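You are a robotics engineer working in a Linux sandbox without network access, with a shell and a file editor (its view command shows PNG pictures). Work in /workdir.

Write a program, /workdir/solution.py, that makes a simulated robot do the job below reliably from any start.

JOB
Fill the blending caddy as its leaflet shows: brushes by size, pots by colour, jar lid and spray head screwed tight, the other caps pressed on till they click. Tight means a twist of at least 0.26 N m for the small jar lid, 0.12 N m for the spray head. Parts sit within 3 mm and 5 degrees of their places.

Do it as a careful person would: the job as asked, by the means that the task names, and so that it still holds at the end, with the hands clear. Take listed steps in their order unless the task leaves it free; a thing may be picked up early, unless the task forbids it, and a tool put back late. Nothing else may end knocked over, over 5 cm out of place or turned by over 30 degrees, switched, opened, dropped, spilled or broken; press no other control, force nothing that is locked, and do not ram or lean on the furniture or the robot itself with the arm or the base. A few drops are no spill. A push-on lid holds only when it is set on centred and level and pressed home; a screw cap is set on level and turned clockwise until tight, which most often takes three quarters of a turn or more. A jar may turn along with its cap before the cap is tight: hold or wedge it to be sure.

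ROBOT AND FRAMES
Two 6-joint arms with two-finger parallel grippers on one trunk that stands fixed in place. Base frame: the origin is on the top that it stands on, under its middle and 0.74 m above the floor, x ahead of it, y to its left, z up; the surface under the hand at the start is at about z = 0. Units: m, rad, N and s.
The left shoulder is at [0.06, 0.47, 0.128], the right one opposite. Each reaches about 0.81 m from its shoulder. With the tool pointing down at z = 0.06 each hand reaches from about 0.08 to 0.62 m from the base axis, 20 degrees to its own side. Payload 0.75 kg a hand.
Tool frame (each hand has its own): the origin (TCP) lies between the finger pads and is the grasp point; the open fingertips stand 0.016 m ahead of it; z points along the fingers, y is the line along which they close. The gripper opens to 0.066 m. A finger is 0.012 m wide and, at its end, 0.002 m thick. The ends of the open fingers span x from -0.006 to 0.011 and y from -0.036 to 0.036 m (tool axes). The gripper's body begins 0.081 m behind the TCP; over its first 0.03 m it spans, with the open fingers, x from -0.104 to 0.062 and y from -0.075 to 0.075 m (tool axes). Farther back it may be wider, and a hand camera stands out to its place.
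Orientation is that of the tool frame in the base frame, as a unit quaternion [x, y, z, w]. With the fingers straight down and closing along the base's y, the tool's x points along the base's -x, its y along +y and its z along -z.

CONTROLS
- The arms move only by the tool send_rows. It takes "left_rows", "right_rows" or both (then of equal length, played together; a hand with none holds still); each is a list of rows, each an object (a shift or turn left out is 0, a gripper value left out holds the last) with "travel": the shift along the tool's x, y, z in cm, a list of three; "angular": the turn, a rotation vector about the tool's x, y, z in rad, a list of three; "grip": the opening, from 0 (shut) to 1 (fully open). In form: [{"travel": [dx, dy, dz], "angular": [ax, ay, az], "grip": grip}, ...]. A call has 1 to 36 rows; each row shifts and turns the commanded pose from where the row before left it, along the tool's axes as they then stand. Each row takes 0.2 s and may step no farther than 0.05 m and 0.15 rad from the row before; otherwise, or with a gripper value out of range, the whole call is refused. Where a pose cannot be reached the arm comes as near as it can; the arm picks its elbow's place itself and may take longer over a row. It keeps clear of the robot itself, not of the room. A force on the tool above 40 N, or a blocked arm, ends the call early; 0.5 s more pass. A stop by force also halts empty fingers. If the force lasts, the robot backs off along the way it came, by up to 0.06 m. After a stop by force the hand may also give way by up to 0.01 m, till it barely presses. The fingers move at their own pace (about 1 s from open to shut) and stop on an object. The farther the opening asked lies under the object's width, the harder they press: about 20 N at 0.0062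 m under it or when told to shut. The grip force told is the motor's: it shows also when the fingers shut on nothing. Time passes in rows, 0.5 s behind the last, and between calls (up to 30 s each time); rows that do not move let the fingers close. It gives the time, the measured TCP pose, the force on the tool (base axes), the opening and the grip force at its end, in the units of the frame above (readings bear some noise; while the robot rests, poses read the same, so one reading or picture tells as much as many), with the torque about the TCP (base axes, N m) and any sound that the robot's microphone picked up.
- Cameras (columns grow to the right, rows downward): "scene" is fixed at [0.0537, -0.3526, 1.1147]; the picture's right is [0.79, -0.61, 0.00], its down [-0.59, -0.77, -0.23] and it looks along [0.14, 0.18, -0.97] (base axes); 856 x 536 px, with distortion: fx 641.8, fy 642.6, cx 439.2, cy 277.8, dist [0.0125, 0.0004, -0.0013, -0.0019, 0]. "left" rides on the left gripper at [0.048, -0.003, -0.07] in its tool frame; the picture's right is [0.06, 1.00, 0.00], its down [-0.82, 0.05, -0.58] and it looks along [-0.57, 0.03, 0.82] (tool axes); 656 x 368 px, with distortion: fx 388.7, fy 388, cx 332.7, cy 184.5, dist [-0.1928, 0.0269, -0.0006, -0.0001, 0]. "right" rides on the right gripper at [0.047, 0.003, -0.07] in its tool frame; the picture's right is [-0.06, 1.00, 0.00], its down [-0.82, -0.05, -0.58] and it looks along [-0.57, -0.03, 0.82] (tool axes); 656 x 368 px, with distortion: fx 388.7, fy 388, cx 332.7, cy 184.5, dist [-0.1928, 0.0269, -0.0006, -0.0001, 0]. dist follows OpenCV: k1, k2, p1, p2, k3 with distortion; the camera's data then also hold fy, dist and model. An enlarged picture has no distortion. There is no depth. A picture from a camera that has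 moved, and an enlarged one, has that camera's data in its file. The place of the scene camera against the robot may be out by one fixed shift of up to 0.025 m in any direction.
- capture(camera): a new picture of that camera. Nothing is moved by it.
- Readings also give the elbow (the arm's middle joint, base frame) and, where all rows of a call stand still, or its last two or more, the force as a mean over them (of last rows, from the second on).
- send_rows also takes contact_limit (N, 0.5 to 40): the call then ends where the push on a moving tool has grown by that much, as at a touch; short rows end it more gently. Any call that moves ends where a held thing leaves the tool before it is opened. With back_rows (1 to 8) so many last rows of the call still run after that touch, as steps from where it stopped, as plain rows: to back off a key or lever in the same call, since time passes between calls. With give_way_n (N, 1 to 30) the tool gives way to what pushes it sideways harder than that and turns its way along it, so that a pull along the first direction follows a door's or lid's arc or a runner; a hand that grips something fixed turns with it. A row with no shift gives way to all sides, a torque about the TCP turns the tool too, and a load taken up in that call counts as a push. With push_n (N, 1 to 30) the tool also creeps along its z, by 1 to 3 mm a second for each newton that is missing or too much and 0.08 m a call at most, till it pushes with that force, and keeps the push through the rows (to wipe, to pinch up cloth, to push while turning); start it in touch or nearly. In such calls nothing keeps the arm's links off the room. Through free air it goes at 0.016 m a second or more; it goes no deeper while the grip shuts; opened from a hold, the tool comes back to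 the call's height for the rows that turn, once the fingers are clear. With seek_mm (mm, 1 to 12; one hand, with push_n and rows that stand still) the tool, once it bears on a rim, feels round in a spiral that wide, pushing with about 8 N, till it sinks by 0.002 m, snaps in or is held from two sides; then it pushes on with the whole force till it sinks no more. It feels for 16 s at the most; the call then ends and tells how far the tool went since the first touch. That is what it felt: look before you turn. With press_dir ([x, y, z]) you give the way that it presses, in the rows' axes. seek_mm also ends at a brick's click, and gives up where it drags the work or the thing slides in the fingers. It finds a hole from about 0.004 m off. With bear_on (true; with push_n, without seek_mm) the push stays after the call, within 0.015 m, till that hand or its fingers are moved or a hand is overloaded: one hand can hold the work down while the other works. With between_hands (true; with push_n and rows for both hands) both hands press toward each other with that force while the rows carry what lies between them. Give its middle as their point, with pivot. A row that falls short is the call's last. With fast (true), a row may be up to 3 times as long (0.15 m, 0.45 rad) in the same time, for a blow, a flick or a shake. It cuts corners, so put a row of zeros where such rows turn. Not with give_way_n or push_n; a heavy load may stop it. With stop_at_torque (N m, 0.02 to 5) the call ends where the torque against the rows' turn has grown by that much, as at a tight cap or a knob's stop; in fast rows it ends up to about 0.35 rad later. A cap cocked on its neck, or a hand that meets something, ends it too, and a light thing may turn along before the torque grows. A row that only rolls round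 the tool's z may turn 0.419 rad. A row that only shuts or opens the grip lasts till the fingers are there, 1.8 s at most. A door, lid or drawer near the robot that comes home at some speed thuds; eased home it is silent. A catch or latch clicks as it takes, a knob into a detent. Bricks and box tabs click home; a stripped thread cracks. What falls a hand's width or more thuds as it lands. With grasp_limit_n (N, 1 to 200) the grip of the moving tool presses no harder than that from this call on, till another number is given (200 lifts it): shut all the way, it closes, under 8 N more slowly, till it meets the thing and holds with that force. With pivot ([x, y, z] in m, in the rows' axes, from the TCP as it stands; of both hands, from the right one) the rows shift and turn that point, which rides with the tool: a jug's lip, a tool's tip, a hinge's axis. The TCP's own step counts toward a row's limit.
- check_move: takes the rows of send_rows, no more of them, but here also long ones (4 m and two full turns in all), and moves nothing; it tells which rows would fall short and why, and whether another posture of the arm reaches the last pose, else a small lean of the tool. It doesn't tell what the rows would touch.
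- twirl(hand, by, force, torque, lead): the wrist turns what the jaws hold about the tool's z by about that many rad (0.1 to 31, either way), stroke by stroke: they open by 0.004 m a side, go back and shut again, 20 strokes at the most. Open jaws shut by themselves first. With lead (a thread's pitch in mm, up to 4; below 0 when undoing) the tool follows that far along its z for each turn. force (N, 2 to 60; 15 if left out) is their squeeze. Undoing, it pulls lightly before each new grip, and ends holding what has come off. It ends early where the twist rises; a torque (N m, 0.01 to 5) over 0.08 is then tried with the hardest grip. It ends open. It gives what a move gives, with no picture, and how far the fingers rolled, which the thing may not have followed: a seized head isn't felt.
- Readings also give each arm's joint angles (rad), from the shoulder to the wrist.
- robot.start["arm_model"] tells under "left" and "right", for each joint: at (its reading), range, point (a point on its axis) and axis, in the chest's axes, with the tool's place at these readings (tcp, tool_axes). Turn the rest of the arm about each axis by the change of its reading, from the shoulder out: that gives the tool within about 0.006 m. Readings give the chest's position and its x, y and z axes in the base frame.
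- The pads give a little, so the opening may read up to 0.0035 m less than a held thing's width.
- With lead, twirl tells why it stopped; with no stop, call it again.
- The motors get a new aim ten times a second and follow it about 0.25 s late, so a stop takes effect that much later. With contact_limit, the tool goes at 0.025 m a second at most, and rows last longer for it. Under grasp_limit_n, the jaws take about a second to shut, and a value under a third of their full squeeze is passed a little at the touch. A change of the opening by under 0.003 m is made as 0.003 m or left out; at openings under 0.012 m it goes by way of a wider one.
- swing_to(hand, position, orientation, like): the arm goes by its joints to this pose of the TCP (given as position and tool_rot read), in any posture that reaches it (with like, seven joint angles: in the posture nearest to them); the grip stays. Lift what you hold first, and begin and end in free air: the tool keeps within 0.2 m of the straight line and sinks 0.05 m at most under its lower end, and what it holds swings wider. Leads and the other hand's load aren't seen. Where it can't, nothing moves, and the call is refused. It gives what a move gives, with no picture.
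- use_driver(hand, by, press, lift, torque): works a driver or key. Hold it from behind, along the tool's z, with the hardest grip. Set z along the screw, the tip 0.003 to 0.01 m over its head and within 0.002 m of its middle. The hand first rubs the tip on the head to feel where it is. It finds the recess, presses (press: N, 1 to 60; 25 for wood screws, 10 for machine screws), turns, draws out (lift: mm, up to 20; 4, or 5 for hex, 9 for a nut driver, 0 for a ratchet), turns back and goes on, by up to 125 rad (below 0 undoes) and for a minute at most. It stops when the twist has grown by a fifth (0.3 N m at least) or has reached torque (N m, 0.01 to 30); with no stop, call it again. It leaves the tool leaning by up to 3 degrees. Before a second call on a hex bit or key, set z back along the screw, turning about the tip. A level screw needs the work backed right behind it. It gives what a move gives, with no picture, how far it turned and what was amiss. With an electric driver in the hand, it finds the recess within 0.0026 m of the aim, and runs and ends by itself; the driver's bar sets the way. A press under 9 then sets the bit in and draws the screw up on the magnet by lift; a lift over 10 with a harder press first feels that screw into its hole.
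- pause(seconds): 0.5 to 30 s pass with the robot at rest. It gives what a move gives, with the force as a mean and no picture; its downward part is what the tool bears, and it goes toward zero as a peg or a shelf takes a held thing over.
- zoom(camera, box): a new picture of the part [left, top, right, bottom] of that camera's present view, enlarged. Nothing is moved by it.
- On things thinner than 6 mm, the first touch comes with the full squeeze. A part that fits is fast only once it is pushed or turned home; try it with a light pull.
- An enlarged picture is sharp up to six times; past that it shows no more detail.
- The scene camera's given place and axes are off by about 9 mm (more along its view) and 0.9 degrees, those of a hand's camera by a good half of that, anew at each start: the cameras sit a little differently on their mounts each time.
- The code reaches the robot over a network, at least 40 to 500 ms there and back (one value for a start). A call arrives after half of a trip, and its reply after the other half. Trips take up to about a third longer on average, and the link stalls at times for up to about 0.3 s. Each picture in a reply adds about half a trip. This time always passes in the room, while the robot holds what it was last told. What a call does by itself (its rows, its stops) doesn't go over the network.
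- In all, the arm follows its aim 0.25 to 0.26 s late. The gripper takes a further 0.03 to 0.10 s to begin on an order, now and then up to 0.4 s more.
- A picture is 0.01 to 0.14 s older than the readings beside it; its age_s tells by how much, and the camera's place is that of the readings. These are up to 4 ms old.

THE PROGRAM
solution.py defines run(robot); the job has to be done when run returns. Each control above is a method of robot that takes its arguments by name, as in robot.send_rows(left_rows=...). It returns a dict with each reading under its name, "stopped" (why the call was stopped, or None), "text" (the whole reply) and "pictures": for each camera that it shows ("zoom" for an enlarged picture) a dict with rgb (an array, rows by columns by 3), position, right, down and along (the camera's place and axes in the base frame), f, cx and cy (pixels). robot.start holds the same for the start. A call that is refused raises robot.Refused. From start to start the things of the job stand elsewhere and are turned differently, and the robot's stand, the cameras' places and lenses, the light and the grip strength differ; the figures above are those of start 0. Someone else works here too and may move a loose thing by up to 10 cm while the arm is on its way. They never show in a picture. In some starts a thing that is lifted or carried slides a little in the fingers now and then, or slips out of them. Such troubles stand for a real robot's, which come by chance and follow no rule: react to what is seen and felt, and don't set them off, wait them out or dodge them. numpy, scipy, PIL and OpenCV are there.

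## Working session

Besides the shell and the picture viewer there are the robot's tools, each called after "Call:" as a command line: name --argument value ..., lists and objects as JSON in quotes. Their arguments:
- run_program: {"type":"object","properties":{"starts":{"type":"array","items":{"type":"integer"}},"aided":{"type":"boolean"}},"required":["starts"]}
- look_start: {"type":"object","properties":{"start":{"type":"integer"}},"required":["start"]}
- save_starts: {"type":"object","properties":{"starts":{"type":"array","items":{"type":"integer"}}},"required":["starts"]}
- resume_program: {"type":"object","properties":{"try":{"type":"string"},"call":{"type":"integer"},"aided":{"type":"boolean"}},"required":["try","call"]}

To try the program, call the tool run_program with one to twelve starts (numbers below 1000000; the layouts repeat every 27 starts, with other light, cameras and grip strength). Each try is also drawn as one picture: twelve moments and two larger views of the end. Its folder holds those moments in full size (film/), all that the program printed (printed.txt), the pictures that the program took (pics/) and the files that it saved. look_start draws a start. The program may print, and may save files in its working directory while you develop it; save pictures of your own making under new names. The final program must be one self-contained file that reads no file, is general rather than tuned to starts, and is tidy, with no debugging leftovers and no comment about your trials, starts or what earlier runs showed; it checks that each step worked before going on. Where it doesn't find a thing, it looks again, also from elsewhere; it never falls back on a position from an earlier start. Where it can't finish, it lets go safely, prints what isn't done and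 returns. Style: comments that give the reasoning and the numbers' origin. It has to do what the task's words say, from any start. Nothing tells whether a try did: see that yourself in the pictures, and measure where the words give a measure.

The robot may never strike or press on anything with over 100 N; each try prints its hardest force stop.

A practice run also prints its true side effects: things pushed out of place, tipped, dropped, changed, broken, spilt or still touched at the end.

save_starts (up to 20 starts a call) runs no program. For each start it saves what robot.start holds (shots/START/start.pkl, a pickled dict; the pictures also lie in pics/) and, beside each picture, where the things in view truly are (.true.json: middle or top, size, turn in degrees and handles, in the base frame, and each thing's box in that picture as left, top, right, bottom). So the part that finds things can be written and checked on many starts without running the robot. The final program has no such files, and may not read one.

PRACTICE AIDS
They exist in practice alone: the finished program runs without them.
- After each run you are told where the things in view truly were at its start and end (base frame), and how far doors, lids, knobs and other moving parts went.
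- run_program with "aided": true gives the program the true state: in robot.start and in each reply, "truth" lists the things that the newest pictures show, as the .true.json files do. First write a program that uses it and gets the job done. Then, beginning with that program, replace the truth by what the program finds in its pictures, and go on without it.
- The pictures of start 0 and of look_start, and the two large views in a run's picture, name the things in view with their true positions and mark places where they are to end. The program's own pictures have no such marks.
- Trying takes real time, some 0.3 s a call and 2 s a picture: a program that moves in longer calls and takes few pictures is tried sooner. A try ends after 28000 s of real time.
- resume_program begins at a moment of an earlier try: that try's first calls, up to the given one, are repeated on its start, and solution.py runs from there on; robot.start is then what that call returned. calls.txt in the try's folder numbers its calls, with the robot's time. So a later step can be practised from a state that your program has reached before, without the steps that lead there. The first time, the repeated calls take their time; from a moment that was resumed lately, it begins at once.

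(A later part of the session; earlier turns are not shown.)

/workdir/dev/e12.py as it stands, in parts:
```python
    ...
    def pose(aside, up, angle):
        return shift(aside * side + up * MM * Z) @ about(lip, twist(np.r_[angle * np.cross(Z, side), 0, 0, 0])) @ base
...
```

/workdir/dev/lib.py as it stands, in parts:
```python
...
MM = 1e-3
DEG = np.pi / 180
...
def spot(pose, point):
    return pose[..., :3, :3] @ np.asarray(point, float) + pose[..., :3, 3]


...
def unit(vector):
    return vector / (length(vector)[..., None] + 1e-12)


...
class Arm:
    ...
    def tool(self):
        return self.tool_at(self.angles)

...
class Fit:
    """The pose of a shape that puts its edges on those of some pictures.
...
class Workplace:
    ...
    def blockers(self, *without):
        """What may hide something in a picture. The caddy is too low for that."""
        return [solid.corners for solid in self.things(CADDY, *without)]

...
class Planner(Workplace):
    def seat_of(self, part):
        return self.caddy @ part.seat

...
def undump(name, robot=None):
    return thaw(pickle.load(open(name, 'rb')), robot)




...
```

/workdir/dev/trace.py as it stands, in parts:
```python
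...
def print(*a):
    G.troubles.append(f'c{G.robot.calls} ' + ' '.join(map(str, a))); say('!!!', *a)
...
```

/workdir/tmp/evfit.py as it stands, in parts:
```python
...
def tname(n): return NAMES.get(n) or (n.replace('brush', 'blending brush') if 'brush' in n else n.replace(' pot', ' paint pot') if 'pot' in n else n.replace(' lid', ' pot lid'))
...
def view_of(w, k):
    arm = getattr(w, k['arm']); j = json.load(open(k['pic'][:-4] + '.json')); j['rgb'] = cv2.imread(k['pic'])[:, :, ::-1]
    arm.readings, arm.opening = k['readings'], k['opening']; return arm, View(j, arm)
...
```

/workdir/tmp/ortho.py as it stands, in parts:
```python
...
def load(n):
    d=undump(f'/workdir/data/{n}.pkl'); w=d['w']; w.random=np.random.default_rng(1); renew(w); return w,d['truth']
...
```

View /workdir/start0/pics/000_scene.png

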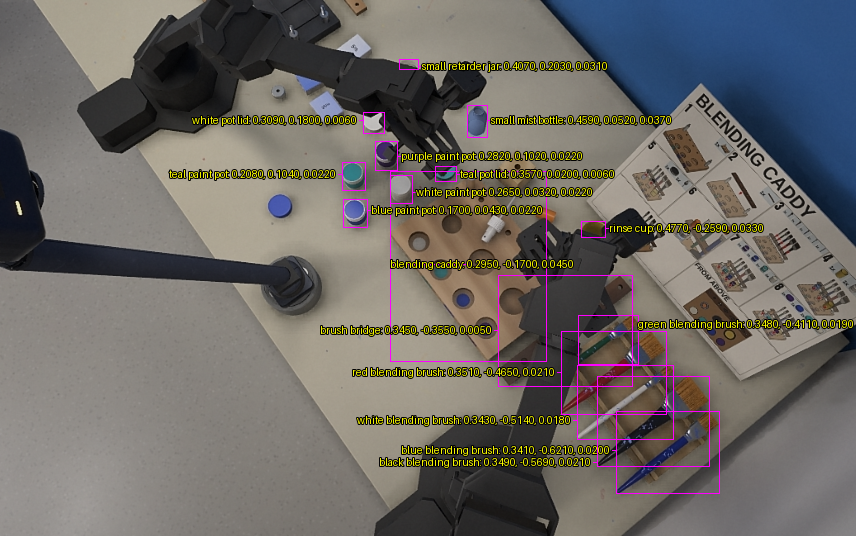

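```bash
cd /workdir; cat > tmp/br1.py <<'E'
import sys; sys.path[:0]=['/workdir/tmp']
exec(open('/workdir/tmp/evfit.py').read().split("if __name__ ==")[0])
for d in sorted(glob.glob('/workdir/runs/047_start*')):
    K = pickle.load(open(d + '/kept.pkl', 'rb'))
    pics = sorted([p for p in glob.glob(d + '/pics/*.png') if 'scene' not in p], key=lambda p: int(os.path.basename(p).split('_')[0]))[-len(K):]
    for k, p in zip(K, pics): k['pic'] = p
    log=open(d+'/log.txt').read()
    for m in re.finditer(r'c(\d+) t\d+ == (\w+ brush)\n(.*?)c(\d+) t\d+   seated',log,re.S):
        if '==' in m[3]: continue
        w=undump(d+f'/w{m[1]}.pkl'); part=w.parts[m[2]]; k=[k for k in K if k['call']==int(m[4])][0]
        arm,v=view_of(w,k); w.caddy=k['caddy']; seat=w.seat_of(part); part.pose=None
        f=Fit([v],part.shape,seat,[0.03,0.03,0.05,2*MM,2*MM,.4*MM],(14,10,6,3,2),blockers=w.blockers(part))
        t=[t for t in k['truth'] if t['name']==tname(part.name)]
        fw=unit(v.tool[:3,2]*[1,1,0]); sd=np.cross(Z,fw); z=f.pose[:3,2]
        c=[t for t in k['truth'] if t['name']=='blending caddy'][0]
        tm=np.array(t[0]['centre'])+(w.caddy[:3,3]-c['centre'])*[1,1,0]-spot(seat,part.shape.top/2*Z) if t else np.zeros(3)
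        fm=spot(f.pose,part.shape.top/2*Z)-spot(seat,part.shape.top/2*Z)
        ih=re.findall(r'in hand (\S+) slip \((.*?)\) \((.*?)\)',m[3])[-1]; h=re.findall(r'-> (\S+)',m[3])[-1]; lean=re.findall(r'lean (\S+)',m[3])[-1]
        print(d[-2:],m[2][:3],lean,f'{f.share:.2f} fit lean {z@fw/DEG:4.1f} {z@sd/DEG:4.1f} mid {fm@fw*1e3:4.1f} {fm@sd*1e3:4.1f} | true',t[0]['tilt'] if t else '-',f'{tm@fw*1e3:4.1f} {tm@sd*1e3:4.1f} | sw',ih[1].split()[1],'sl',ih[2].split()[0],'h',h)
E
OMP_NUM_THREADS=1 python3 tmp/br1.py
```

```text
t0 bla -75 0.74 fit lean  0.4  0.3 mid -2.0  0.4 | true 0 -1.3  0.5 | sw 0.0 sl -0.4 h -1.6
t0 red -75 0.81 fit lean  0.7  0.3 mid -1.5  0.7 | true 1 -1.3  0.7 | sw 0.0 sl -0.5 h -1.9
t0 blu -75 0.87 fit lean  1.4  0.6 mid -0.5  0.7 | true 3  3.0  0.7 | sw -0.5 sl -0.7 h -0.3
t0 gre -65 0.90 fit lean -0.0  0.0 mid  2.7  1.3 | true 0 -1.2  0.9 | sw -0.4 sl -0.3 h -2.1
t0 whi -55 0.81 fit lean -0.4  0.3 mid  0.4  1.1 | true 0 -2.9  0.7 | sw -0.3 sl -0.3 h -1.3
10 bla -55 0.78 fit lean -0.4 -0.9 mid  1.4 -1.9 | true 2  1.8 -1.6 | sw -0.2 sl 0.0 h 2.0
10 red -75 0.76 fit lean  0.6  0.6 mid -1.5 -0.8 | true 0  0.3 -0.3 | sw 0.2 sl -0.4 h -0.6
10 blu 65 0.62 fit lean  2.1 -0.6 mid  5.3 -0.4 | true 3  3.7 -0.8 | sw 0.3 sl 1.0 h -3.8
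10 gre -55 0.83 fit lean -1.1  0.2 mid -0.3  0.3 | true 0 -0.7  0.7 | sw -0.3 sl -0.5 h -0.9
10 whi -55 0.59 fit lean -0.6 -0.4 mid  0.5 -0.4 | true 1 -0.2 -0.4 | sw -0.3 sl -0.3 h -1.6
11 bla -75 0.72 fit lean  0.7  0.3 mid -0.5 -0.6 | true 0 -1.0 -0.7 | sw 0.2 sl -0.6 h -2.4
11 red -75 0.68 fit lean  0.8  0.3 mid -0.7 -0.2 | true 0 -1.4 -0.5 | sw -0.2 sl -0.7 h -1.3
11 blu -75 0.75 fit lean  1.1  2.1 mid -0.2  1.3 | true 2  1.2  0.9 | sw -0.3 sl -0.5 h 1.2
11 gre -55 0.68 fit lean  1.5  0.2 mid -2.6 -0.7 | true 1 -1.2 -0.4 | sw -0.4 sl -0.1 h -0.7
11 whi -55 0.68 fit lean -3.4  0.5 mid -1.7  0.3 | true 0 -0.8 -0.3 | sw -0.2 sl -0.4 h -0.8
12 bla -75 0.86 fit lean -0.9 -0.9 mid  3.3 -0.8 | true 3  2.6 -2.4 | sw -0.5 sl 1.1 h 0.3
12 red -75 0.89 fit lean -1.3 -0.0 mid -1.9 -0.4 | true 1 -0.0 -1.4 | sw 0.4 sl -1.0 h -0.5
12 blu -75 0.88 fit lean -0.2 -0.0 mid  4.4  0.7 | true 0  0.8  0.1 | sw -0.5 sl -1.5 h -0.1
12 gre -55 0.90 fit lean  0.5 -1.4 mid  2.8 -1.3 | true 3  3.4 -2.3 | sw -0.3 sl 0.3 h -0.3
12 whi -65 0.79 fit lean  0.3 -0.0 mid  4.0  0.8 | true 1  1.2  0.4 | sw 0.2 sl -1.1 h -1.1
t2 bla -75 0.77 fit lean  2.2  0.7 mid  1.3  0.4 | true 2  3.1  0.7 | sw -0.1 sl -0.2 h -2.1
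t2 red -75 0.70 fit lean  1.3 -0.1 mid -0.4 -1.0 | true 0 -0.6 -1.2 | sw -0.1 sl -0.4 h -2.7
t2 blu -75 0.74 fit lean  1.3  0.9 mid -1.1  0.2 | true 2  2.2  0.2 | sw -0.1 sl -0.2 h -0.8
t2 gre -75 0.72 fit lean  0.3  0.4 mid -1.4 -0.0 | true 0 -2.0 -0.3 | sw -0.3 sl -0.2 h -1.4
t2 whi -65 0.72 fit lean -0.4  1.6 mid  2.9  2.2 | true 2  0.5  1.3 | sw -0.2 sl -0.0 h -1.0
t4 bla -75 0.84 fit lean  0.9  0.1 mid -1.3 -0.1 | true 0 -1.0 -0.1 | sw -0.4 sl 0.0 h -2.4
t4 red -75 0.81 fit lean  1.6 -0.4 mid  0.3 -0.9 | true 2  1.7 -1.2 | sw 0.3 sl -0.3 h -2.8
t4 blu -65 0.74 fit lean  2.0 -0.2 mid -1.1  0.8 | true 2  3.2  1.1 | sw -0.4 sl -0.5 h 1.1
t4 gre -65 0.79 fit lean  0.5  0.2 mid -2.8  1.1 | true 1 -0.9  1.2 | sw -0.3 sl 0.3 h -1.2
t4 whi -55 0.70 fit lean -0.6  0.3 mid  0.0  0.9 | true 0 -1.5  0.8 | sw -0.1 sl 0.1 h -0.6
t5 bla -75 0.76 fit lean  0.9  0.6 mid -1.8 -0.5 | true 0 -1.1 -1.1 | sw 0.3 sl -1.0 h -4.2
t5 red -75 0.78 fit lean -1.4 -1.1 mid  1.1 -2.0 | true 1 -0.3 -2.7 | sw 0.3 sl -0.7 h 0.5
t5 blu -75 0.79 fit lean  0.9  2.0 mid -0.5  1.5 | true 2  0.7  1.0 | sw -0.4 sl -0.3 h -0.5
t5 gre -75 0.77 fit lean  0.6 -0.2 mid -1.0 -0.8 | true 1 -0.7 -1.4 | sw -0.1 sl -0.6 h -2.5
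t5 whi -65 0.76 fit lean -0.4  0.1 mid  3.5 -0.1 | true 0  0.7 -0.2 | sw -0.2 sl 0.4 h -0.8
t7 bla -75 0.72 fit lean -0.0  0.2 mid -3.2 -0.2 | true 0 -0.9  0.2 | sw 0.0 sl 0.0 h -2.9
t7 red -75 0.84 fit lean  2.1  0.2 mid -0.5  0.7 | true 2  2.3  1.3 | sw -0.0 sl 0.1 h -4.0
t7 blu 65 0.60 fit lean  1.9 -0.1 mid  5.0 -1.1 | true 2  2.0 -0.6 | sw 0.3 sl 0.7 h -4.1
t7 gre -55 0.89 fit lean  0.4 -0.0 mid  1.6  0.1 | true 1 -0.6  0.2 | sw 0.3 sl -0.2 h -4.1
t7 whi -55 0.79 fit lean -0.1 -0.1 mid  1.5 -0.3 | true 1 -0.7 -1.1 | sw 1.3 sl 1.2 h -4.5
t8 bla -55 0.84 fit lean -0.3  0.4 mid  1.2  1.0 | true 1  1.5  1.0 | sw 0.6 sl 0.4 h -2.5
t8 red -75 0.82 fit lean  1.7  0.7 mid  0.0  0.4 | true 1  1.8  0.7 | sw -0.2 sl -0.6 h 0.3
t8 blu 65 0.62 fit lean  1.2 -0.3 mid  3.4 -0.9 | true 2  2.0 -1.5 | sw 0.3 sl 1.2 h -3.4
t8 gre -55 0.63 fit lean  1.2  0.1 mid -3.6 -0.1 | true 0 -1.9  0.0 | sw -0.6 sl 1.1 h -0.6
t8 whi -55 0.67 fit lean -0.6 -0.3 mid  1.1 -1.4 | true 0 -0.3 -0.6 | sw -0.4 sl -0.4 h -1.2
```

```bash
cd /workdir; ls; wc -l src/*.py dev/trace.py; cat src/10_head.py src/20_arm.py
```

```text
build.py
data
dev
pics
runs
shots
solution.py
src
start0
tmp
   116 src/10_head.py
   318 src/20_arm.py
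   261 src/30_view.py
   371 src/40_shapes.py
   161 src/50_space.py
   105 src/60_find.py
   170 src/65_relief.py
   267 src/70_cell.py
   321 src/80_hands.py
   341 src/90_job.py
   146 dev/trace.py
  2577 total
"""Fill the blending caddy as its leaflet shows."""
import collections
import contextlib
import copy
import itertools

import cv2
import numpy as np
from scipy.linalg import block_diag
from scipy.optimize import least_squares
from scipy.spatial import cKDTree
from scipy.spatial.transform import Rotation

MM = 1e-3
DEG = np.pi / 180
X, Y, Z = np.eye(3)


class Trouble(Exception):
    """A step did not work out; the text says what was seen or felt."""


# ------------------------------------------------------------------------------------------------
# Poses are 4 x 4 matrices. Nearly everything takes stacks of them, so that many are tried at once.
# ------------------------------------------------------------------------------------------------

def shift(offset):
    offset = np.asarray(offset, float)
    pose = np.broadcast_to(np.eye(4), offset.shape[:-1] + (4, 4)).copy()
    pose[..., :3, 3] = offset
    return pose


def turn(axis, angle):
    """Turn about the x, y or z axis (axis = 0, 1, 2)."""
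    angle = np.asarray(angle, float)
    pose = shift(np.zeros(angle.shape + (3,)))
    a, b = (axis + 1) % 3, (axis + 2) % 3
    pose[..., a, a] = pose[..., b, b] = np.cos(angle)
    pose[..., b, a] = np.sin(angle)
    pose[..., a, b] = -np.sin(angle)
    return pose


def twist(vector):
    """Pose from a rotation vector followed by a shift (six numbers)."""
    vector = np.asarray(vector, float)
    pose = shift(vector[..., 3:])
    pose[..., :3, :3] = Rotation.from_rotvec(vector[..., :3].reshape(-1, 3)).as_matrix().reshape(
        vector.shape[:-1] + (3, 3))
    return pose


def untwist(pose):
    turns = Rotation.from_matrix(pose[..., :3, :3].reshape(-1, 3, 3)).as_rotvec()
    return np.concatenate([turns.reshape(pose.shape[:-2] + (3,)), pose[..., :3, 3]], -1)


def inverse(pose):
    back = np.zeros_like(pose)
    back[..., :3, :3] = np.swapaxes(pose[..., :3, :3], -1, -2)
    back[..., :3, 3] = -(back[..., :3, :3] @ pose[..., :3, 3:])[..., 0]
    back[..., 3, 3] = 1
    return back


def moved(pose, points):
    """Points (n x 3) carried by one pose or by each of a stack."""
    return points @ np.swapaxes(pose[..., :3, :3], -1, -2) + pose[..., None, :3, 3]


def spot(pose, point):
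    return pose[..., :3, :3] @ np.asarray(point, float) + pose[..., :3, 3]


def length(vector):
    return np.linalg.norm(vector, axis=-1)


def unit(vector):
    return vector / (length(vector)[..., None] + 1e-12)


def angle_between(a, b):
    return np.arctan2(length(np.cross(a, b)), np.sum(a * b, -1))


def swing(a, b):
    """The shortest turn that takes direction a to direction b."""
    vector = unit(np.cross(a, b)) * angle_between(a, b)[..., None]
    return twist(np.concatenate([vector, 0 * vector], -1))


def about(point, pose):
    """The same turn, made about a point."""
    return shift(point) @ pose @ shift(-np.asarray(point))


def heading(vector):
    return np.arctan2(vector[..., 1], vector[..., 0])


def wrapped(angle):
    return (angle + np.pi) % (2 * np.pi) - np.pi


def grid(*axes):
    """All combinations of the given values, one per row."""
    return np.stack(np.meshgrid(*axes, indexing='ij'), -1).reshape(-1, len(axes)).astype(float)


def circle(count):
    angles = np.arange(count) * 2 * np.pi / count
    return np.c_[np.cos(angles), np.sin(angles), 0 * angles]


# ------------------------------------------------------------------------------------------------
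# The arms
# ------------------------------------------------------------------------------------------------

# Link lengths and joint ranges of robot.start["arm_model"], for joint angles of zero with upper
# arm, forearm and hand all pointing up.
UPPER_ARM = np.array([0.05955, 0, 0.3])
FOREARM = 0.3
HAND = shift([0, 0, 0.1997]) @ twist([0, -0.0008, -0.0008, 0, 0, 0])
JOINT_LOW = np.array([-3.054, -1.815, 0.035, -3.054, 0.2, -3.054])  # wrist kept bent one way
JOINT_HIGH = np.array([3.054, 1.221, 3.106, 3.054, 2.199, 3.054])
JOINT_RESERVE = 0.05    # the command leads a joint by up to 0.04 rad and has to stay in range too
FULL_OPENING = 0.066

# Mass (kg), link number and centre of the moving links, as published for this make of arm.
LINK_MASSES = [(0.79, 1, [0.02, 0, 0.2]), (0.74, 3, [0, 0, 0.16]),
               (0.115, 4, [0, 0, 0.04]), (0.6, 5, [-0.012, 0, 0.11])]
# How far each joint gives way per N m, and how far friction lets it trail its command (rad; at
# the shoulder more with the load). Measured by approaching poses from both sides.
GIVE = np.array([4.3, 2.7, 3.5, 11.5, 9.5, 38]) * 1e-3
FRICTION_LAG = np.array([4.5, 6, 7.3, 2.3, 2, 4.5]) * 1e-3
FRICTION_LAG_PER_LOAD = np.array([0, 0.85, 0, 0, 0, 0]) * 1e-3
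MAX_ROWS = 36


def link_frames(angles):
    """The frame behind each of the six joints and that of the tool, from the shoulder."""
    waist = turn(2, angles[..., 0])
    upper = waist @ turn(1, angles[..., 1])
    elbow = upper @ shift(UPPER_ARM) @ turn(1, angles[..., 2])
    fore = elbow @ turn(2, angles[..., 3])
    wrist = fore @ shift(FOREARM * Z) @ turn(1, angles[..., 4])
    roll = wrist @ turn(2, angles[..., 5])
    return np.stack([waist, upper, elbow, fore, wrist, roll, roll @ HAND], -3)


def joint_axes(frames):
    """A point on each joint's axis, and the axis."""
    axes = [frames[..., joint, :3, axis] for joint, axis in enumerate((2, 1, 1, 2, 1, 2))]
    return frames[..., :6, :3, 3], np.stack(axes, -2)


def joint_torques(frames, point, force, moment=0 * Z):
    """What a force at a point and a moment amount to at each joint."""
    pivots, axes = joint_axes(frames)
    return np.sum(axes * (np.cross(point[..., None, :] - pivots, force) + moment), -1)


def weight_torques(frames):
    return sum(joint_torques(frames, spot(frames[..., link, :, :], centre), -9.81 * mass * Z)
               * (np.arange(6) <= link) for mass, link, centre in LINK_MASSES)


def solve_angles(tool):
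    """Joint angles, elbow up, for a tool pose from the shoulder; NaN where it is out of reach."""
    roll = tool @ inverse(HAND)
    wrist = roll[..., :3, 3]
    upper, kink = length(UPPER_ARM), np.arctan2(UPPER_ARM[0], UPPER_ARM[2])
    cosine = (length(wrist) ** 2 - upper ** 2 - FOREARM ** 2) / (2 * upper * FOREARM)
    bend = np.arccos(np.clip(cosine, -1, 1))
    waist = heading(wrist)
    shoulder = (np.arctan2(length(wrist[..., :2]), wrist[..., 2]) - kink
                - np.arctan2(FOREARM * np.sin(bend), upper + FOREARM * np.cos(bend)))
    rest = inverse(turn(2, waist) @ turn(1, shoulder + bend + kink)) @ roll
    angles = np.stack([waist, shoulder, bend + kink, heading(rest[..., :3, 2]),
                       np.arccos(np.clip(rest[..., 2, 2], -1, 1)),
                       np.arctan2(rest[..., 2, 1], -rest[..., 2, 0])], -1)
    # Nearly stretched (under 0.35 rad of bend), the arm can no longer be steered along its length.
    return np.where(bend[..., None] > 0.35, angles, np.nan)


def span(a, b):
    """About how far the hand's outermost parts move between two postures, in metres."""
    return length((a - b) * [0.5, 0.5, 0.4, 0.22, 0.22, 0.11])


class Arm:
    """One arm, steered by its true joint angles.

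    The motors' readings are off by constant angles, and the joints sag and trail their command.
    Calibration gives the first, and the second is added to every command. What is left is a
    scatter of about 0.5 mm at the end of each move, which only short, guided steps get below.
    """

    # Expected size of what calibration finds: joint offsets, flexing per N m at shoulder and
    # elbow, the camera on its mount (turn, shift) and the arm on the table (turn, shift).
    SPREAD = np.r_[[0.04] * 6, [0.001] * 2, [0.008] * 3, [0.006] * 3, [0.002] * 3, [0.003] * 3]

    def __init__(self, robot, name):
        self.robot, self.name = robot, name
        side = 1 if name == 'left' else -1
        self.shoulder = shift([0.06, 0.47 * side, 0.128])
        self.signs = np.array([-side, 1, 1, -side, 1, -side])    # the left arm is a mirror image
        self.held = None            # the part in the fingers
        self.hold = None            # how it is meant to be held, while the fingers are at it
        self.origin = None          # where it was taken from
        self.first_grasp = None     # its pose in the tool frame when it was taken
        self.grasp = None           # and when it was last seen
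        self.sent = None            # the commanded pose, which the rows are relative to
        self.sides = np.zeros(6)    # the way each joint last moved
        self.trim = np.zeros(6)     # what the command lacked at the last fine move
        self.white = None           # the colour of the bare table in this arm's camera
        self.heard = ''             # the sounds since this was last cleared
        self.calibrate(np.zeros(len(self.SPREAD)))
        self.take_readings(robot.start)
        self.goal = self.angles
        picture = robot.start['pictures'][name]
        self.stated_mount = inverse(self.stated_tool(self.readings)) @ stated_camera(picture)
        self.lens = View(picture, self)    # to work out what the camera would show

    # -- geometry --

    def calibrate(self, errors):
        self.errors = errors
        self.offsets = errors[:6]
        self.flex = np.r_[0, errors[6:8], 0, 0, 0]
        self.mount_error = twist(errors[8:14])
        self.base = self.shoulder @ twist(errors[14:20])

    def true_angles(self, readings):
        angles = readings + self.offsets
        return angles + self.flex * weight_torques(link_frames(angles))

    def tool_at(self, angles):
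        return self.base @ link_frames(angles)[..., 6, :, :]

    def stated_tool(self, readings):
        return self.shoulder @ link_frames(readings)[..., 6, :, :]

    def in_range(self, angles):
        """Within the joints' ranges, with the wrist off the waist's axis, which it cannot be steered across."""
        readings, shoulder = angles - self.offsets, angles[..., 1]
        out = UPPER_ARM[0] * np.cos(shoulder) + UPPER_ARM[2] * np.sin(shoulder) + FOREARM * np.sin(shoulder + angles[..., 2])
        return np.all((readings > JOINT_LOW + JOINT_RESERVE) & (readings < JOINT_HIGH - JOINT_RESERVE), -1) & (out > 0.08)

    def angles_for(self, tool):
        """True joint angles for true tool poses; NaN where the arm cannot take them."""
        angles = solve_angles(inverse(self.base) @ tool)
        angles = wrapped(angles - self.offsets) + self.offsets
        return np.where(self.in_range(angles)[..., None], angles, np.nan)

    @property
    def angles(self):
        return self.true_angles(self.readings)

    @property
    def tool(self):
        return self.tool_at(self.angles)

    @property
    def mount(self):
        return self.stated_mount @ self.mount_error

    def cargo(self):
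        return [] if self.held is None else [solid.at(self.tool @ self.grasp) for solid in self.held.shape.bulk]

    def holds_its_width(self):
        """The pads give, so that the opening reads up to 3.5 mm less than the part is wide."""
        return max(self.hold.width - 5 * MM, 0.8 * MM) < self.opening < self.hold.width + 2 * MM

    # -- talking to the robot --

    def take_readings(self, reply):
        """Joint readings come in steps of 0.1 degree; the TCP's 0.1 mm steps sharpen them."""
        coarse = np.array(reply[self.name + '_joint angles'])[[0, 1, 3, 4, 5, 6]] * self.signs
        frames = self.shoulder @ link_frames(coarse)
        pivots, axes = joint_axes(frames)
        lever = np.cross(axes, frames[6, :3, 3] - pivots).T
        miss = np.array(reply[self.name + '_position']) - frames[6, :3, 3]
        self.readings = coarse + lever.T @ np.linalg.solve(lever @ lever.T + 0.06 ** 2 * np.eye(3), miss)
        self.opening = reply[self.name + '_gripper_width']
        self.moment = np.array(reply[self.name + '_moment'])
        self.heard += ' '.join(line for line in reply['text'].split('\n') if line.startswith('heard'))

    def commands(self, path, sides, load=None):
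        """Motor commands that bring the joints to these angles and let the tool bear a load."""
        frames = link_frames(path)
        weight = weight_torques(frames)
        torque = -weight
        if load is not None:
            torque = torque + joint_torques(frames, frames[..., 6, :3, 3], load[:3], load[3:])
        lag = sides * (FRICTION_LAG + FRICTION_LAG_PER_LOAD * abs(torque))
        return path - self.offsets - self.flex * weight + GIVE * torque + lag + self.trim

    def take_hold(self):
        """Command the pose that the arm is in. After a stop the commanded pose isn't known."""
        command = self.commands(self.angles, 0 * self.sides)
        pose = self.stated_tool(command)
        like = np.insert(command * self.signs, 2, 0)
        try:
            reply = self.robot.swing_to(hand=self.name, position=pose[:3, 3].tolist(), like=like.tolist(),
                                        orientation=Rotation.from_matrix(pose[:3, :3]).as_quat().tolist())
        except self.robot.Refused as refusal:
            raise Trouble(f'the {self.name} arm takes no command: {refusal}')
        self.sent = pose
        self.take_readings(reply)

    def send(self, commands, grips=None):
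        """Send motor commands, one per row."""
        if self.sent is None:
            self.take_hold()
        self.send_poses(self.stated_tool(commands), grips)

    def send_poses(self, poses, grips=None):
        """Send tool poses as the robot reckons them, in as many calls as it takes."""
        rows, last = [], self.sent
        for index, pose in enumerate(poses):
            step = untwist(inverse(last) @ pose)
            pieces = int(max(length(step[:3]) / 0.148, length(step[3:]) / 0.049)) + 1
            for piece in range(1, pieces + 1):
                part = untwist(inverse(twist(step * (piece - 1) / pieces)) @ twist(step * piece / pieces))
                rows.append({'travel': (part[3:] * 100).tolist(), 'angular': part[:3].tolist()})
                if grips is not None:
                    rows[-1]['grip'] = float(np.clip(grips[index] / FULL_OPENING, 0, 1))
            last = pose
        for first in range(0, len(rows), MAX_ROWS):
            self.sent = None
            reply = self.robot.send_rows(**{self.name + '_rows': rows[first:first + MAX_ROWS]})
            self.take_readings(reply)
            if reply['stopped']:
                raise Trouble(f'the {self.name} arm was stopped: {reply["stopped"]}')
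        self.sent = last

    # -- moving --

    def timed(self, path, speed):
        """One set of angles per row along a path, starting and ending gently."""
        steps = untwist(inverse(self.tool_at(path[:-1])) @ self.tool_at(path[1:]))
        rows = np.max([length(steps[:, 3:]) / 0.035, length(steps[:, :3]) / 0.135,
                       abs(np.diff(path, axis=0)).max(1) / 0.16], 0) / speed
        along = np.r_[0, np.cumsum(rows + 1e-9)]
        count = int(np.ceil(along[-1] + min(2, along[-1])))
        pace = np.minimum(np.minimum(np.arange(1, count + 1), np.arange(count, 0, -1)), 3)
        marks = np.cumsum(pace) / pace.sum() * along[-1]
        return np.stack([np.interp(marks, along, column) for column in path.T], 1)

    def follow(self, *legs, speed=1.0, opening=None, load=None, free=True):
        """Go along paths in joint space, slowing down between them. A free move has to arrive."""
        anchor = self.angles
        path = np.vstack([self.timed(leg, speed) for leg in legs])
        self.trim = self.trim * np.exp(-span(anchor, path[-1]) / 0.1)
        sides = []
        for angles in path:
            going = abs(angles - anchor) > 0.003    # less than that is within the scatter
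            self.sides = np.where(going, np.sign(angles - anchor), self.sides)
            anchor = np.where(going, angles, anchor)
            sides.append(self.sides)
        self.goal = path[-1]
        self.send(self.commands(path, np.array(sides), load), None if opening is None else [opening] * len(path))
        if free and span(self.angles, self.goal) > 0.015:
            self.sent = None
            raise Trouble(f'the {self.name} arm fell short by {span(self.angles, self.goal):.3f} m')

    def guide(self, pose, touching=False, load=None):
        """One short step that also makes up for what the last one missed. It tells how far the
        tool stays above the pose. Where it may touch something, only a slow drift in height is made up for."""
        now, aim = self.angles, self.tool_at(self.goal)
        if touching:
            aim[2, 3] = np.clip(aim[2, 3], self.tool[2, 3] - 0.4 * MM, self.tool[2, 3] + 0.4 * MM)
        aim, goal = self.angles_for(np.array([aim, pose]))
        if np.isnan([aim, goal]).any():
            raise Trouble(f'the {self.name} arm is at the end of its reach')
        # Gain and ramp were tuned on the arm: they leave about 0.5 mm after four steps.
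        self.trim = self.trim + 0.45 * (aim - now)
        self.sides = np.clip((goal - now) / 0.002, -1, 1)
        self.goal = goal
        self.send(self.commands(goal[None], self.sides, load))
        return self.tool[2, 3] - pose[2, 3]

    def ease(self, angles):
        """1 for postures well within the arm's ranges, down to 0 where it is hard to steer."""
        readings = angles - self.offsets
        spare = np.minimum(readings - JOINT_LOW - [0, 0, 0.5, 0, 0, 0], JOINT_HIGH - readings)
        return np.clip(spare / [0.3, 0.3, 0.5, 0.3, 0.35, 0.3], 0, 1).min(-1)

    def line(self, *poses, start=None):
        """The joint path that takes the tool straight from pose to pose."""
        start = self.angles if start is None else start
        tools, last = [], self.tool_at(start)
        for pose in poses:
            step = untwist(inverse(last) @ pose)
            count = int(max(length(step[:3]) / 0.03, length(step[3:]) / 0.006)) + 1
            tools.append(last @ twist(np.arange(1, count + 1)[:, None] / count * step))
            last = pose
        path = np.vstack([start, self.angles_for(np.concatenate(tools))])
        if not abs(np.diff(path, axis=0)).max() < 0.35:
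            raise Trouble(f'the {self.name} arm cannot go straight there')
        return path

    def seek(self):
        """Let the tool feel round for a hole in a small spiral, pressing down lightly."""
        down = -self.tool[2, :3]
        reply = self.robot.send_rows(**{self.name + '_rows': [{}, {}]}, push_n=8, seek_mm=3, press_dir=down.tolist())
        self.take_readings(reply)
        self.sent, self.goal = None, self.angles

    def roll(self, angle):
        """Turn the last joint alone. It tells the moment against that turn, with the joint's friction."""
        if self.sent is None:
            self.take_hold()
        steps = np.linspace(0, angle, int(abs(angle) / 0.14) + 2)[1:]
        self.send_poses(self.sent @ turn(2, steps))
        self.goal = self.angles
        return -np.sign(angle) * self.moment @ self.stated_tool(self.readings)[:3, 2]

    def grip(self, opening):
        """Move the fingers only, and wait for them. Under a full squeeze a thin tube would read as nothing."""
        if self.sent is None:
            self.take_hold()
        row = {'grip': float(np.clip(opening / FULL_OPENING, 0, 1))}
        thin = opening == 0 and self.hold.width < 6 * MM
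        reply = self.robot.send_rows(**{self.name + '_rows': [row]}, grasp_limit_n=12 if thin else 200)
        self.take_readings(reply)
        if reply['stopped']:
            self.sent = None
```

```bash
cd /workdir; cat src/30_view.py
```

```text
# ------------------------------------------------------------------------------------------------
# Pictures, and fitting the edges of a known shape to them
# ------------------------------------------------------------------------------------------------

def stated_camera(picture):
    pose = shift(picture['position'])
    left, _, right = np.linalg.svd(np.array([picture['right'], picture['down'], picture['along']]).T)
    pose[:3, :3] = left @ right
    return pose


def finger_section(z, opening):
    """The x range and the inner and outer y of a finger, a wedge, at this z of the tool frame."""
    back = 0.016 - z
    return (-0.004 - 0.213 * back, 0.009 + 0.373 * back,
            opening / 2, opening / 2 + np.minimum(0.002 + 0.386 * back, 0.024))


class Lens:
    """What a camera shows from a pose."""

    def __init__(self, picture):
        self.size = np.array(picture['rgb'].shape[1::-1])
        self.focal = np.array([picture['f'], picture.get('fy', picture['f'])])
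        self.centre = np.array([picture['cx'], picture['cy']])
        self.dist = picture.get('dist', [0] * 5)
        self.pose = stated_camera(picture)

    @property
    def eye(self):
        return self.pose[:3, 3]

    def pixels(self, points):
        """Pixel and depth of points of the world. Far outside the picture the lens model is capped."""
        local = (points - self.eye) @ self.pose[:3, :3]
        depth = local[..., 2]
        x, y = (local[..., axis] / np.maximum(depth, 1e-4) for axis in (0, 1))
        k1, k2, p1, p2, _ = self.dist
        r2 = np.minimum(x * x + y * y, 2.2)
        gain = 1 + k1 * r2 + k2 * r2 * r2
        skew = 2 * np.clip(p1 * y + p2 * x, -0.01, 0.01)
        bent = np.stack([x * (gain + skew) + p2 * r2, y * (gain + skew) + p1 * r2], -1)
        return np.clip(self.centre + self.focal * bent, -2e4, 2e4), depth

    def on_level(self, pixels, height):
        """The points at a height that these pixels show."""
        matrix = np.array([[self.focal[0], 0, self.centre[0]], [0, self.focal[1], self.centre[1]], [0, 0, 1]])
        flat = cv2.undistortPointsIter(np.array(pixels, float).reshape(-1, 1, 2), matrix, np.array(self.dist, float),
                                       None, None, (cv2.TERM_CRITERIA_COUNT, 30, 0))[:, 0]
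        rays = np.c_[flat, np.ones(len(flat))] @ self.pose[:3, :3].T
        return self.eye + rays * ((height - self.eye[2]) / rays[:, 2:])


class View(Lens):
    """A picture of a hand camera, with the true place of the camera."""

    def __init__(self, picture, arm):
        super().__init__(picture)
        self.rgb = np.ascontiguousarray(picture['rgb'][..., :3])
        self.stated = self.pose
        self.arm, self.readings, self.opening = arm, arm.readings, arm.opening
        self.place()

    def place(self):
        """Work out the camera's true pose from the arm's present calibration."""
        arm = self.arm
        self.pose = (arm.tool_at(arm.true_angles(self.readings)) @ inverse(arm.stated_tool(self.readings))
                     @ self.stated @ arm.mount_error)
        self.tool = self.pose @ inverse(arm.mount)
        self.fingers = np.zeros(self.rgb.shape[:2], np.uint8)
        # Each finger in slices, its outer face narrower than its inner one, and the slide behind it.
        slices = [[[x, y, z + MM] for y, top in ((inner - 0.6 * MM + 0.06 * (0.016 - z), high), (outer, 0.0124 - 0.21 * z))
                   for x in (low - MM, top + MM)]
                  for z in np.linspace(0.016, -0.056, 7) for low, high, inner, outer in [finger_section(z, self.opening)]]
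        bodies = [np.vstack(pair) for pair in zip(slices, slices[1:])]
        bodies.append(grid([-0.02, 0.0285], self.opening / 2 + np.linspace(0.01, 0.06, 6), [-0.06, -0.045]))
        for side, body in itertools.product((-1, 1), bodies):
            self.paint(self.fingers, moved(self.tool, body * [1, side, 1]), 1)

    def paint(self, canvas, points, value):
        """Fill the outline of a convex body."""
        pixels, depth = self.pixels(points)
        if np.sum(depth > 0.005) > 2:
            cv2.fillConvexPoly(canvas, cv2.convexHull(np.rint(pixels[depth > 0.005]).astype(np.int32)), value)

    def lookup(self, image, pixels):
        index = np.clip(np.rint(pixels).astype(int), 0, self.size - 1)
        return image[index[..., 1], index[..., 0]]

    def shows(self, pixels):
        """Whether pixels lie in the picture and beside the fingers."""
        return np.all((pixels > 2) & (pixels < self.size - 3), -1) & (self.lookup(self.fingers, pixels) == 0)

    def nearest(self, bodies):
        """A rough depth picture of convex bodies, each given by points on it."""
        depth = np.full(self.rgb.shape[:2], 9, np.float32)
        ranges = [float(self.pixels(points.mean(0))[1]) for points in bodies]
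        for index in np.argsort(ranges)[::-1]:
            self.paint(depth, bodies[index], ranges[index])
        return cv2.erode(depth, np.ones((5, 5), np.uint8))

    def smooth(self, blur):
        """The picture with the bare table as a grey of 170, whatever the camera's gain and cast."""
        return cv2.GaussianBlur(self.rgb.astype(np.float32), (0, 0), blur) * (170 / self.arm.white).astype(np.float32)


def sample(image, pixels):
    """Values of an image between its pixels."""
    flat = pixels.reshape(-1, 2).astype(np.float32)
    flat = np.vstack([flat, np.zeros((-len(flat) % 1024, 2), np.float32)]).reshape(-1, 1024, 2)
    values = cv2.remap(image, flat, None, cv2.INTER_LINEAR, borderMode=cv2.BORDER_REPLICATE)
    return values.reshape((-1,) + image.shape[2:])[:pixels.size // 2].reshape(pixels.shape[:-1] + image.shape[2:])


class Edges:
    """Points on the edges of a shape, with the edge's direction there.

    sense is 1 where the picture has to be darker on the left of the edge, and 0 where it may be
    either. group tells the edges apart.
    """

    def __init__(self, pieces):
        self.points = np.vstack([piece[0] for piece in pieces])
        self.along = np.vstack([np.broadcast_to(piece[1], np.shape(piece[0])) for piece in pieces])
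        self.sense = np.concatenate([np.full(len(piece[0]), piece[2]) for piece in pieces])
        self.group = np.concatenate([np.full(len(piece[0]), index) for index, piece in enumerate(pieces)])

    def only(self, keep):
        self.points, self.along = self.points[keep], self.along[keep]
        self.sense, self.group = self.sense[keep], self.group[keep]
        return self

    def seen_from(self, view, pose, depths=None):
        """Pixels, the direction across the edge in the picture, and which points are in sight."""
        pixels, depth = view.pixels(moved(pose, self.points))
        ahead = unit(view.pixels(moved(pose, self.points + 1e-4 * self.along))[0] - pixels)
        visible = view.shows(pixels) & (depth > 0.02)
        if depths is not None:
            visible &= view.lookup(depths, pixels) > depth
        return pixels, np.stack([-ahead[..., 1], ahead[..., 0]], -1), visible


def contrast(before, after, sense):
    """How much of an edge lies between two colours, whatever the brightness of the picture."""
    change = (after - before) / (0.5 * (after + before).mean(-1, keepdims=True) + 20)
    return np.where(sense > 0, change.mean(-1), np.sqrt(np.mean(change ** 2, -1)))


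def score_poses(view, edges, poses, blur, depths=None):
    """For each pose, how many of the edge points lie on an edge of the picture."""
    image = view.smooth(blur)
    scores = []
    for first in range(0, len(poses), 1000):
        pixels, across, visible = edges.seen_from(view, poses[first:first + 1000], depths)
        strength = contrast(sample(image, pixels - blur * across), sample(image, pixels + blur * across),
                            edges.sense)
        scores.append(np.sum(np.tanh(strength / 0.1) * visible, 1))
    return np.concatenate(scores)


class Fit:
    """The pose of a shape that puts its edges on those of some pictures.

    spread says how far the pose may be from the one expected: turns about and shifts along the
    axes of a frame, the shape's own if none is given. reaches (pixels) go from coarse to fine.
    A round part may look thicker or thinner than it is by its slack, as the light falls. That
    growth is fitted too, or it would be taken for a shift along the line of sight.
    """

    def __init__(self, views, shape, pose, spread, reaches=(6, 3, 2, 1.5), expected=None, blockers=(), frame=None):
        self.pose, self.growth = pose, 0
        expected = pose if expected is None else expected
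        carry = np.eye(4) if frame is None else inverse(expected) @ frame
        ways = untwist(carry @ twist(np.diag(spread) * 1e-3) @ inverse(carry)) * 1e3
        prior = np.linalg.inv(block_diag(ways.T @ ways, shape.slack ** 2) + 1e-12 * np.eye(7))
        sights = [(view, view.smooth(0.7), view.nearest(blockers) if len(blockers) else None) for view in views]
        for reach in reaches:
            found = [self.search(view, image, depths, shape, reach) for view, image, depths in sights]
            slope, offsets, strengths, _ = (np.concatenate(part) for part in zip(*found))
            drift = np.r_[untwist(inverse(expected) @ self.pose), self.growth]
            step = np.zeros(7)
            for width in np.geomspace(reach, max(reach / 4, 0.5), 6):
                misses = offsets - (slope @ step)[:, None]
                merit = np.tanh(strengths / 0.08) / (1 + (misses / width) ** 2) ** 2
                pick = np.arange(len(merit)), merit.argmax(1)
                # Edges are found to about half a pixel. Their errors are much alike along an edge,
                # so that any number of points counts for no more than 20 a picture.
                weights = merit[pick] / 0.5 ** 2 / (1 + merit[pick].sum() / (20 * len(views)))
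                self.information = slope.T @ (slope * weights[:, None])
                step = np.linalg.solve(self.information + prior, slope.T @ (weights * offsets[pick]) - prior @ drift)
            self.pose, self.growth = self.pose @ twist(step[:6]), self.growth + step[6]
        # A point counts as a hit as far as it lies on a clear edge with no much clearer one beside it.
        found = [self.search(view, image, depths, shape, 5) for view, image, depths in sights]
        _, offsets, strengths, self.groups = (np.concatenate(part) for part in zip(*found))
        here = np.max(strengths * np.clip(2 - abs(offsets) / 0.8, 0, 1), 1, initial=0)
        self.hits = np.tanh(here / 0.04) * np.minimum(here / (0.6 * strengths[:, 0] + 1e-9), 1)
        self.count = self.hits.sum()
        self.share = self.count / max(len(self.hits), 1)
        self.covariance = np.linalg.inv(self.information + prior)[:6, :6]

    def search(self, view, image, depths, shape, reach):
        """Look across each edge for the three clearest changes of colour."""
        edges = copy.copy(shape.edges(spot(inverse(self.pose), view.eye)))
        outward = unit(edges.points * [1, 1, 0])
        edges.points = edges.points + self.growth * outward
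        pixels, across, visible = edges.seen_from(view, self.pose, depths)
        points, pixels, across = edges.points[visible], pixels[visible], across[visible]
        if not len(points):
            return np.zeros((0, 7)), np.zeros((0, 3)), np.zeros((0, 3)), np.zeros(0, int)
        gradient = np.stack([np.sum((view.pixels(moved(self.pose, points + 1e-5 * axis))[0] - pixels) * across, 1)
                             for axis in np.eye(3)], 1) / 1e-5
        steps = np.arange(-reach - 1.5, reach + 1.6, 0.5)
        line = pixels[:, None] + steps[:, None] * across[:, None]
        aside = across[:, None, ::-1] * [1, -1]
        colours = sum(sample(image, line + side * aside) for side in (-1.2, 0, 1.2)) / 3
        strength = contrast(colours[:, :-2], colours[:, 2:], edges.sense[visible, None])
        before, peak, after = strength[:, :-2], strength[:, 1:-1], strength[:, 2:]
        offsets = steps[2:-2] + 0.25 * (after - before) / np.maximum(2 * peak - before - after, 1e-6)
        floor = np.maximum(0.018, 0.2 * strength.max(1, keepdims=True))
        peak = np.where((peak >= before) & (peak > after) & (peak > floor), peak, 0)
        best = np.argsort(-peak, 1)[:, :3]
        strengths = np.take_along_axis(peak, best, 1)
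        slope = np.c_[np.cross(points, gradient), gradient, np.sum(gradient * outward[visible], 1)]
        return slope, np.take_along_axis(offsets, best, 1) * (strengths > 0), strengths, edges.group[visible]


def fit_around(views, shape, pose, frame, offsets, spread, blockers=()):
    """Fit a shape that may be further off than Fit can see: try it at many offsets (turns and shifts
    in a frame) and refine the likeliest. Another pose has to match clearly better than the given one."""
    poses = frame @ twist(offsets) @ inverse(frame) @ pose
    ends = moved(poses, np.array([shape.bottom * Z, shape.top * Z, 0.02 * X]))
    scores = sum(score_poses(view, shape.edges(spot(inverse(pose), view.eye)), poses, 3,
                             view.nearest(blockers) if len(blockers) else None) for view in views)
    scores *= 1 - 0.1 * length(offsets / (abs(offsets).max(0) + 1e-9))
    best = Fit(views, shape, pose, spread, (10, 6, 4, 3, 2), blockers=blockers, frame=frame)
    least, bar = best.count + 2, best.share + 0.15
    for _ in range(3):
        index = scores.argmax()
        scores[length(ends - ends[index]).max(1) < 4 * MM] = -np.inf
        fit = Fit(views, shape, poses[index], 2 * np.array(spread), (6, 4, 3, 2), blockers=blockers, frame=frame)
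        if fit.count > least and fit.share > bar:
            best, bar = fit, fit.share
    return best


class Plan:
    """A level piece of the world, to redraw pictures on as if seen from straight above."""

    def __init__(self, low, high, step):
        self.low, self.step = np.array(low, float), step
        xs, ys = (np.arange(a, b, step) for a, b in zip(low, high))
        self.shape = len(xs), len(ys)
        self.cells = grid(xs, ys).reshape(self.shape + (2,))

    def redraw(self, view, height):
        """The picture on the plane at this height, and where it shows that plane."""
        pixels, depth = view.pixels(np.dstack([self.cells, np.full(self.shape, height)]))
        image = cv2.remap(view.smooth(0.5), pixels.astype(np.float32), None, cv2.INTER_LINEAR)
        return image, view.shows(pixels) & (depth > 0.02)
```

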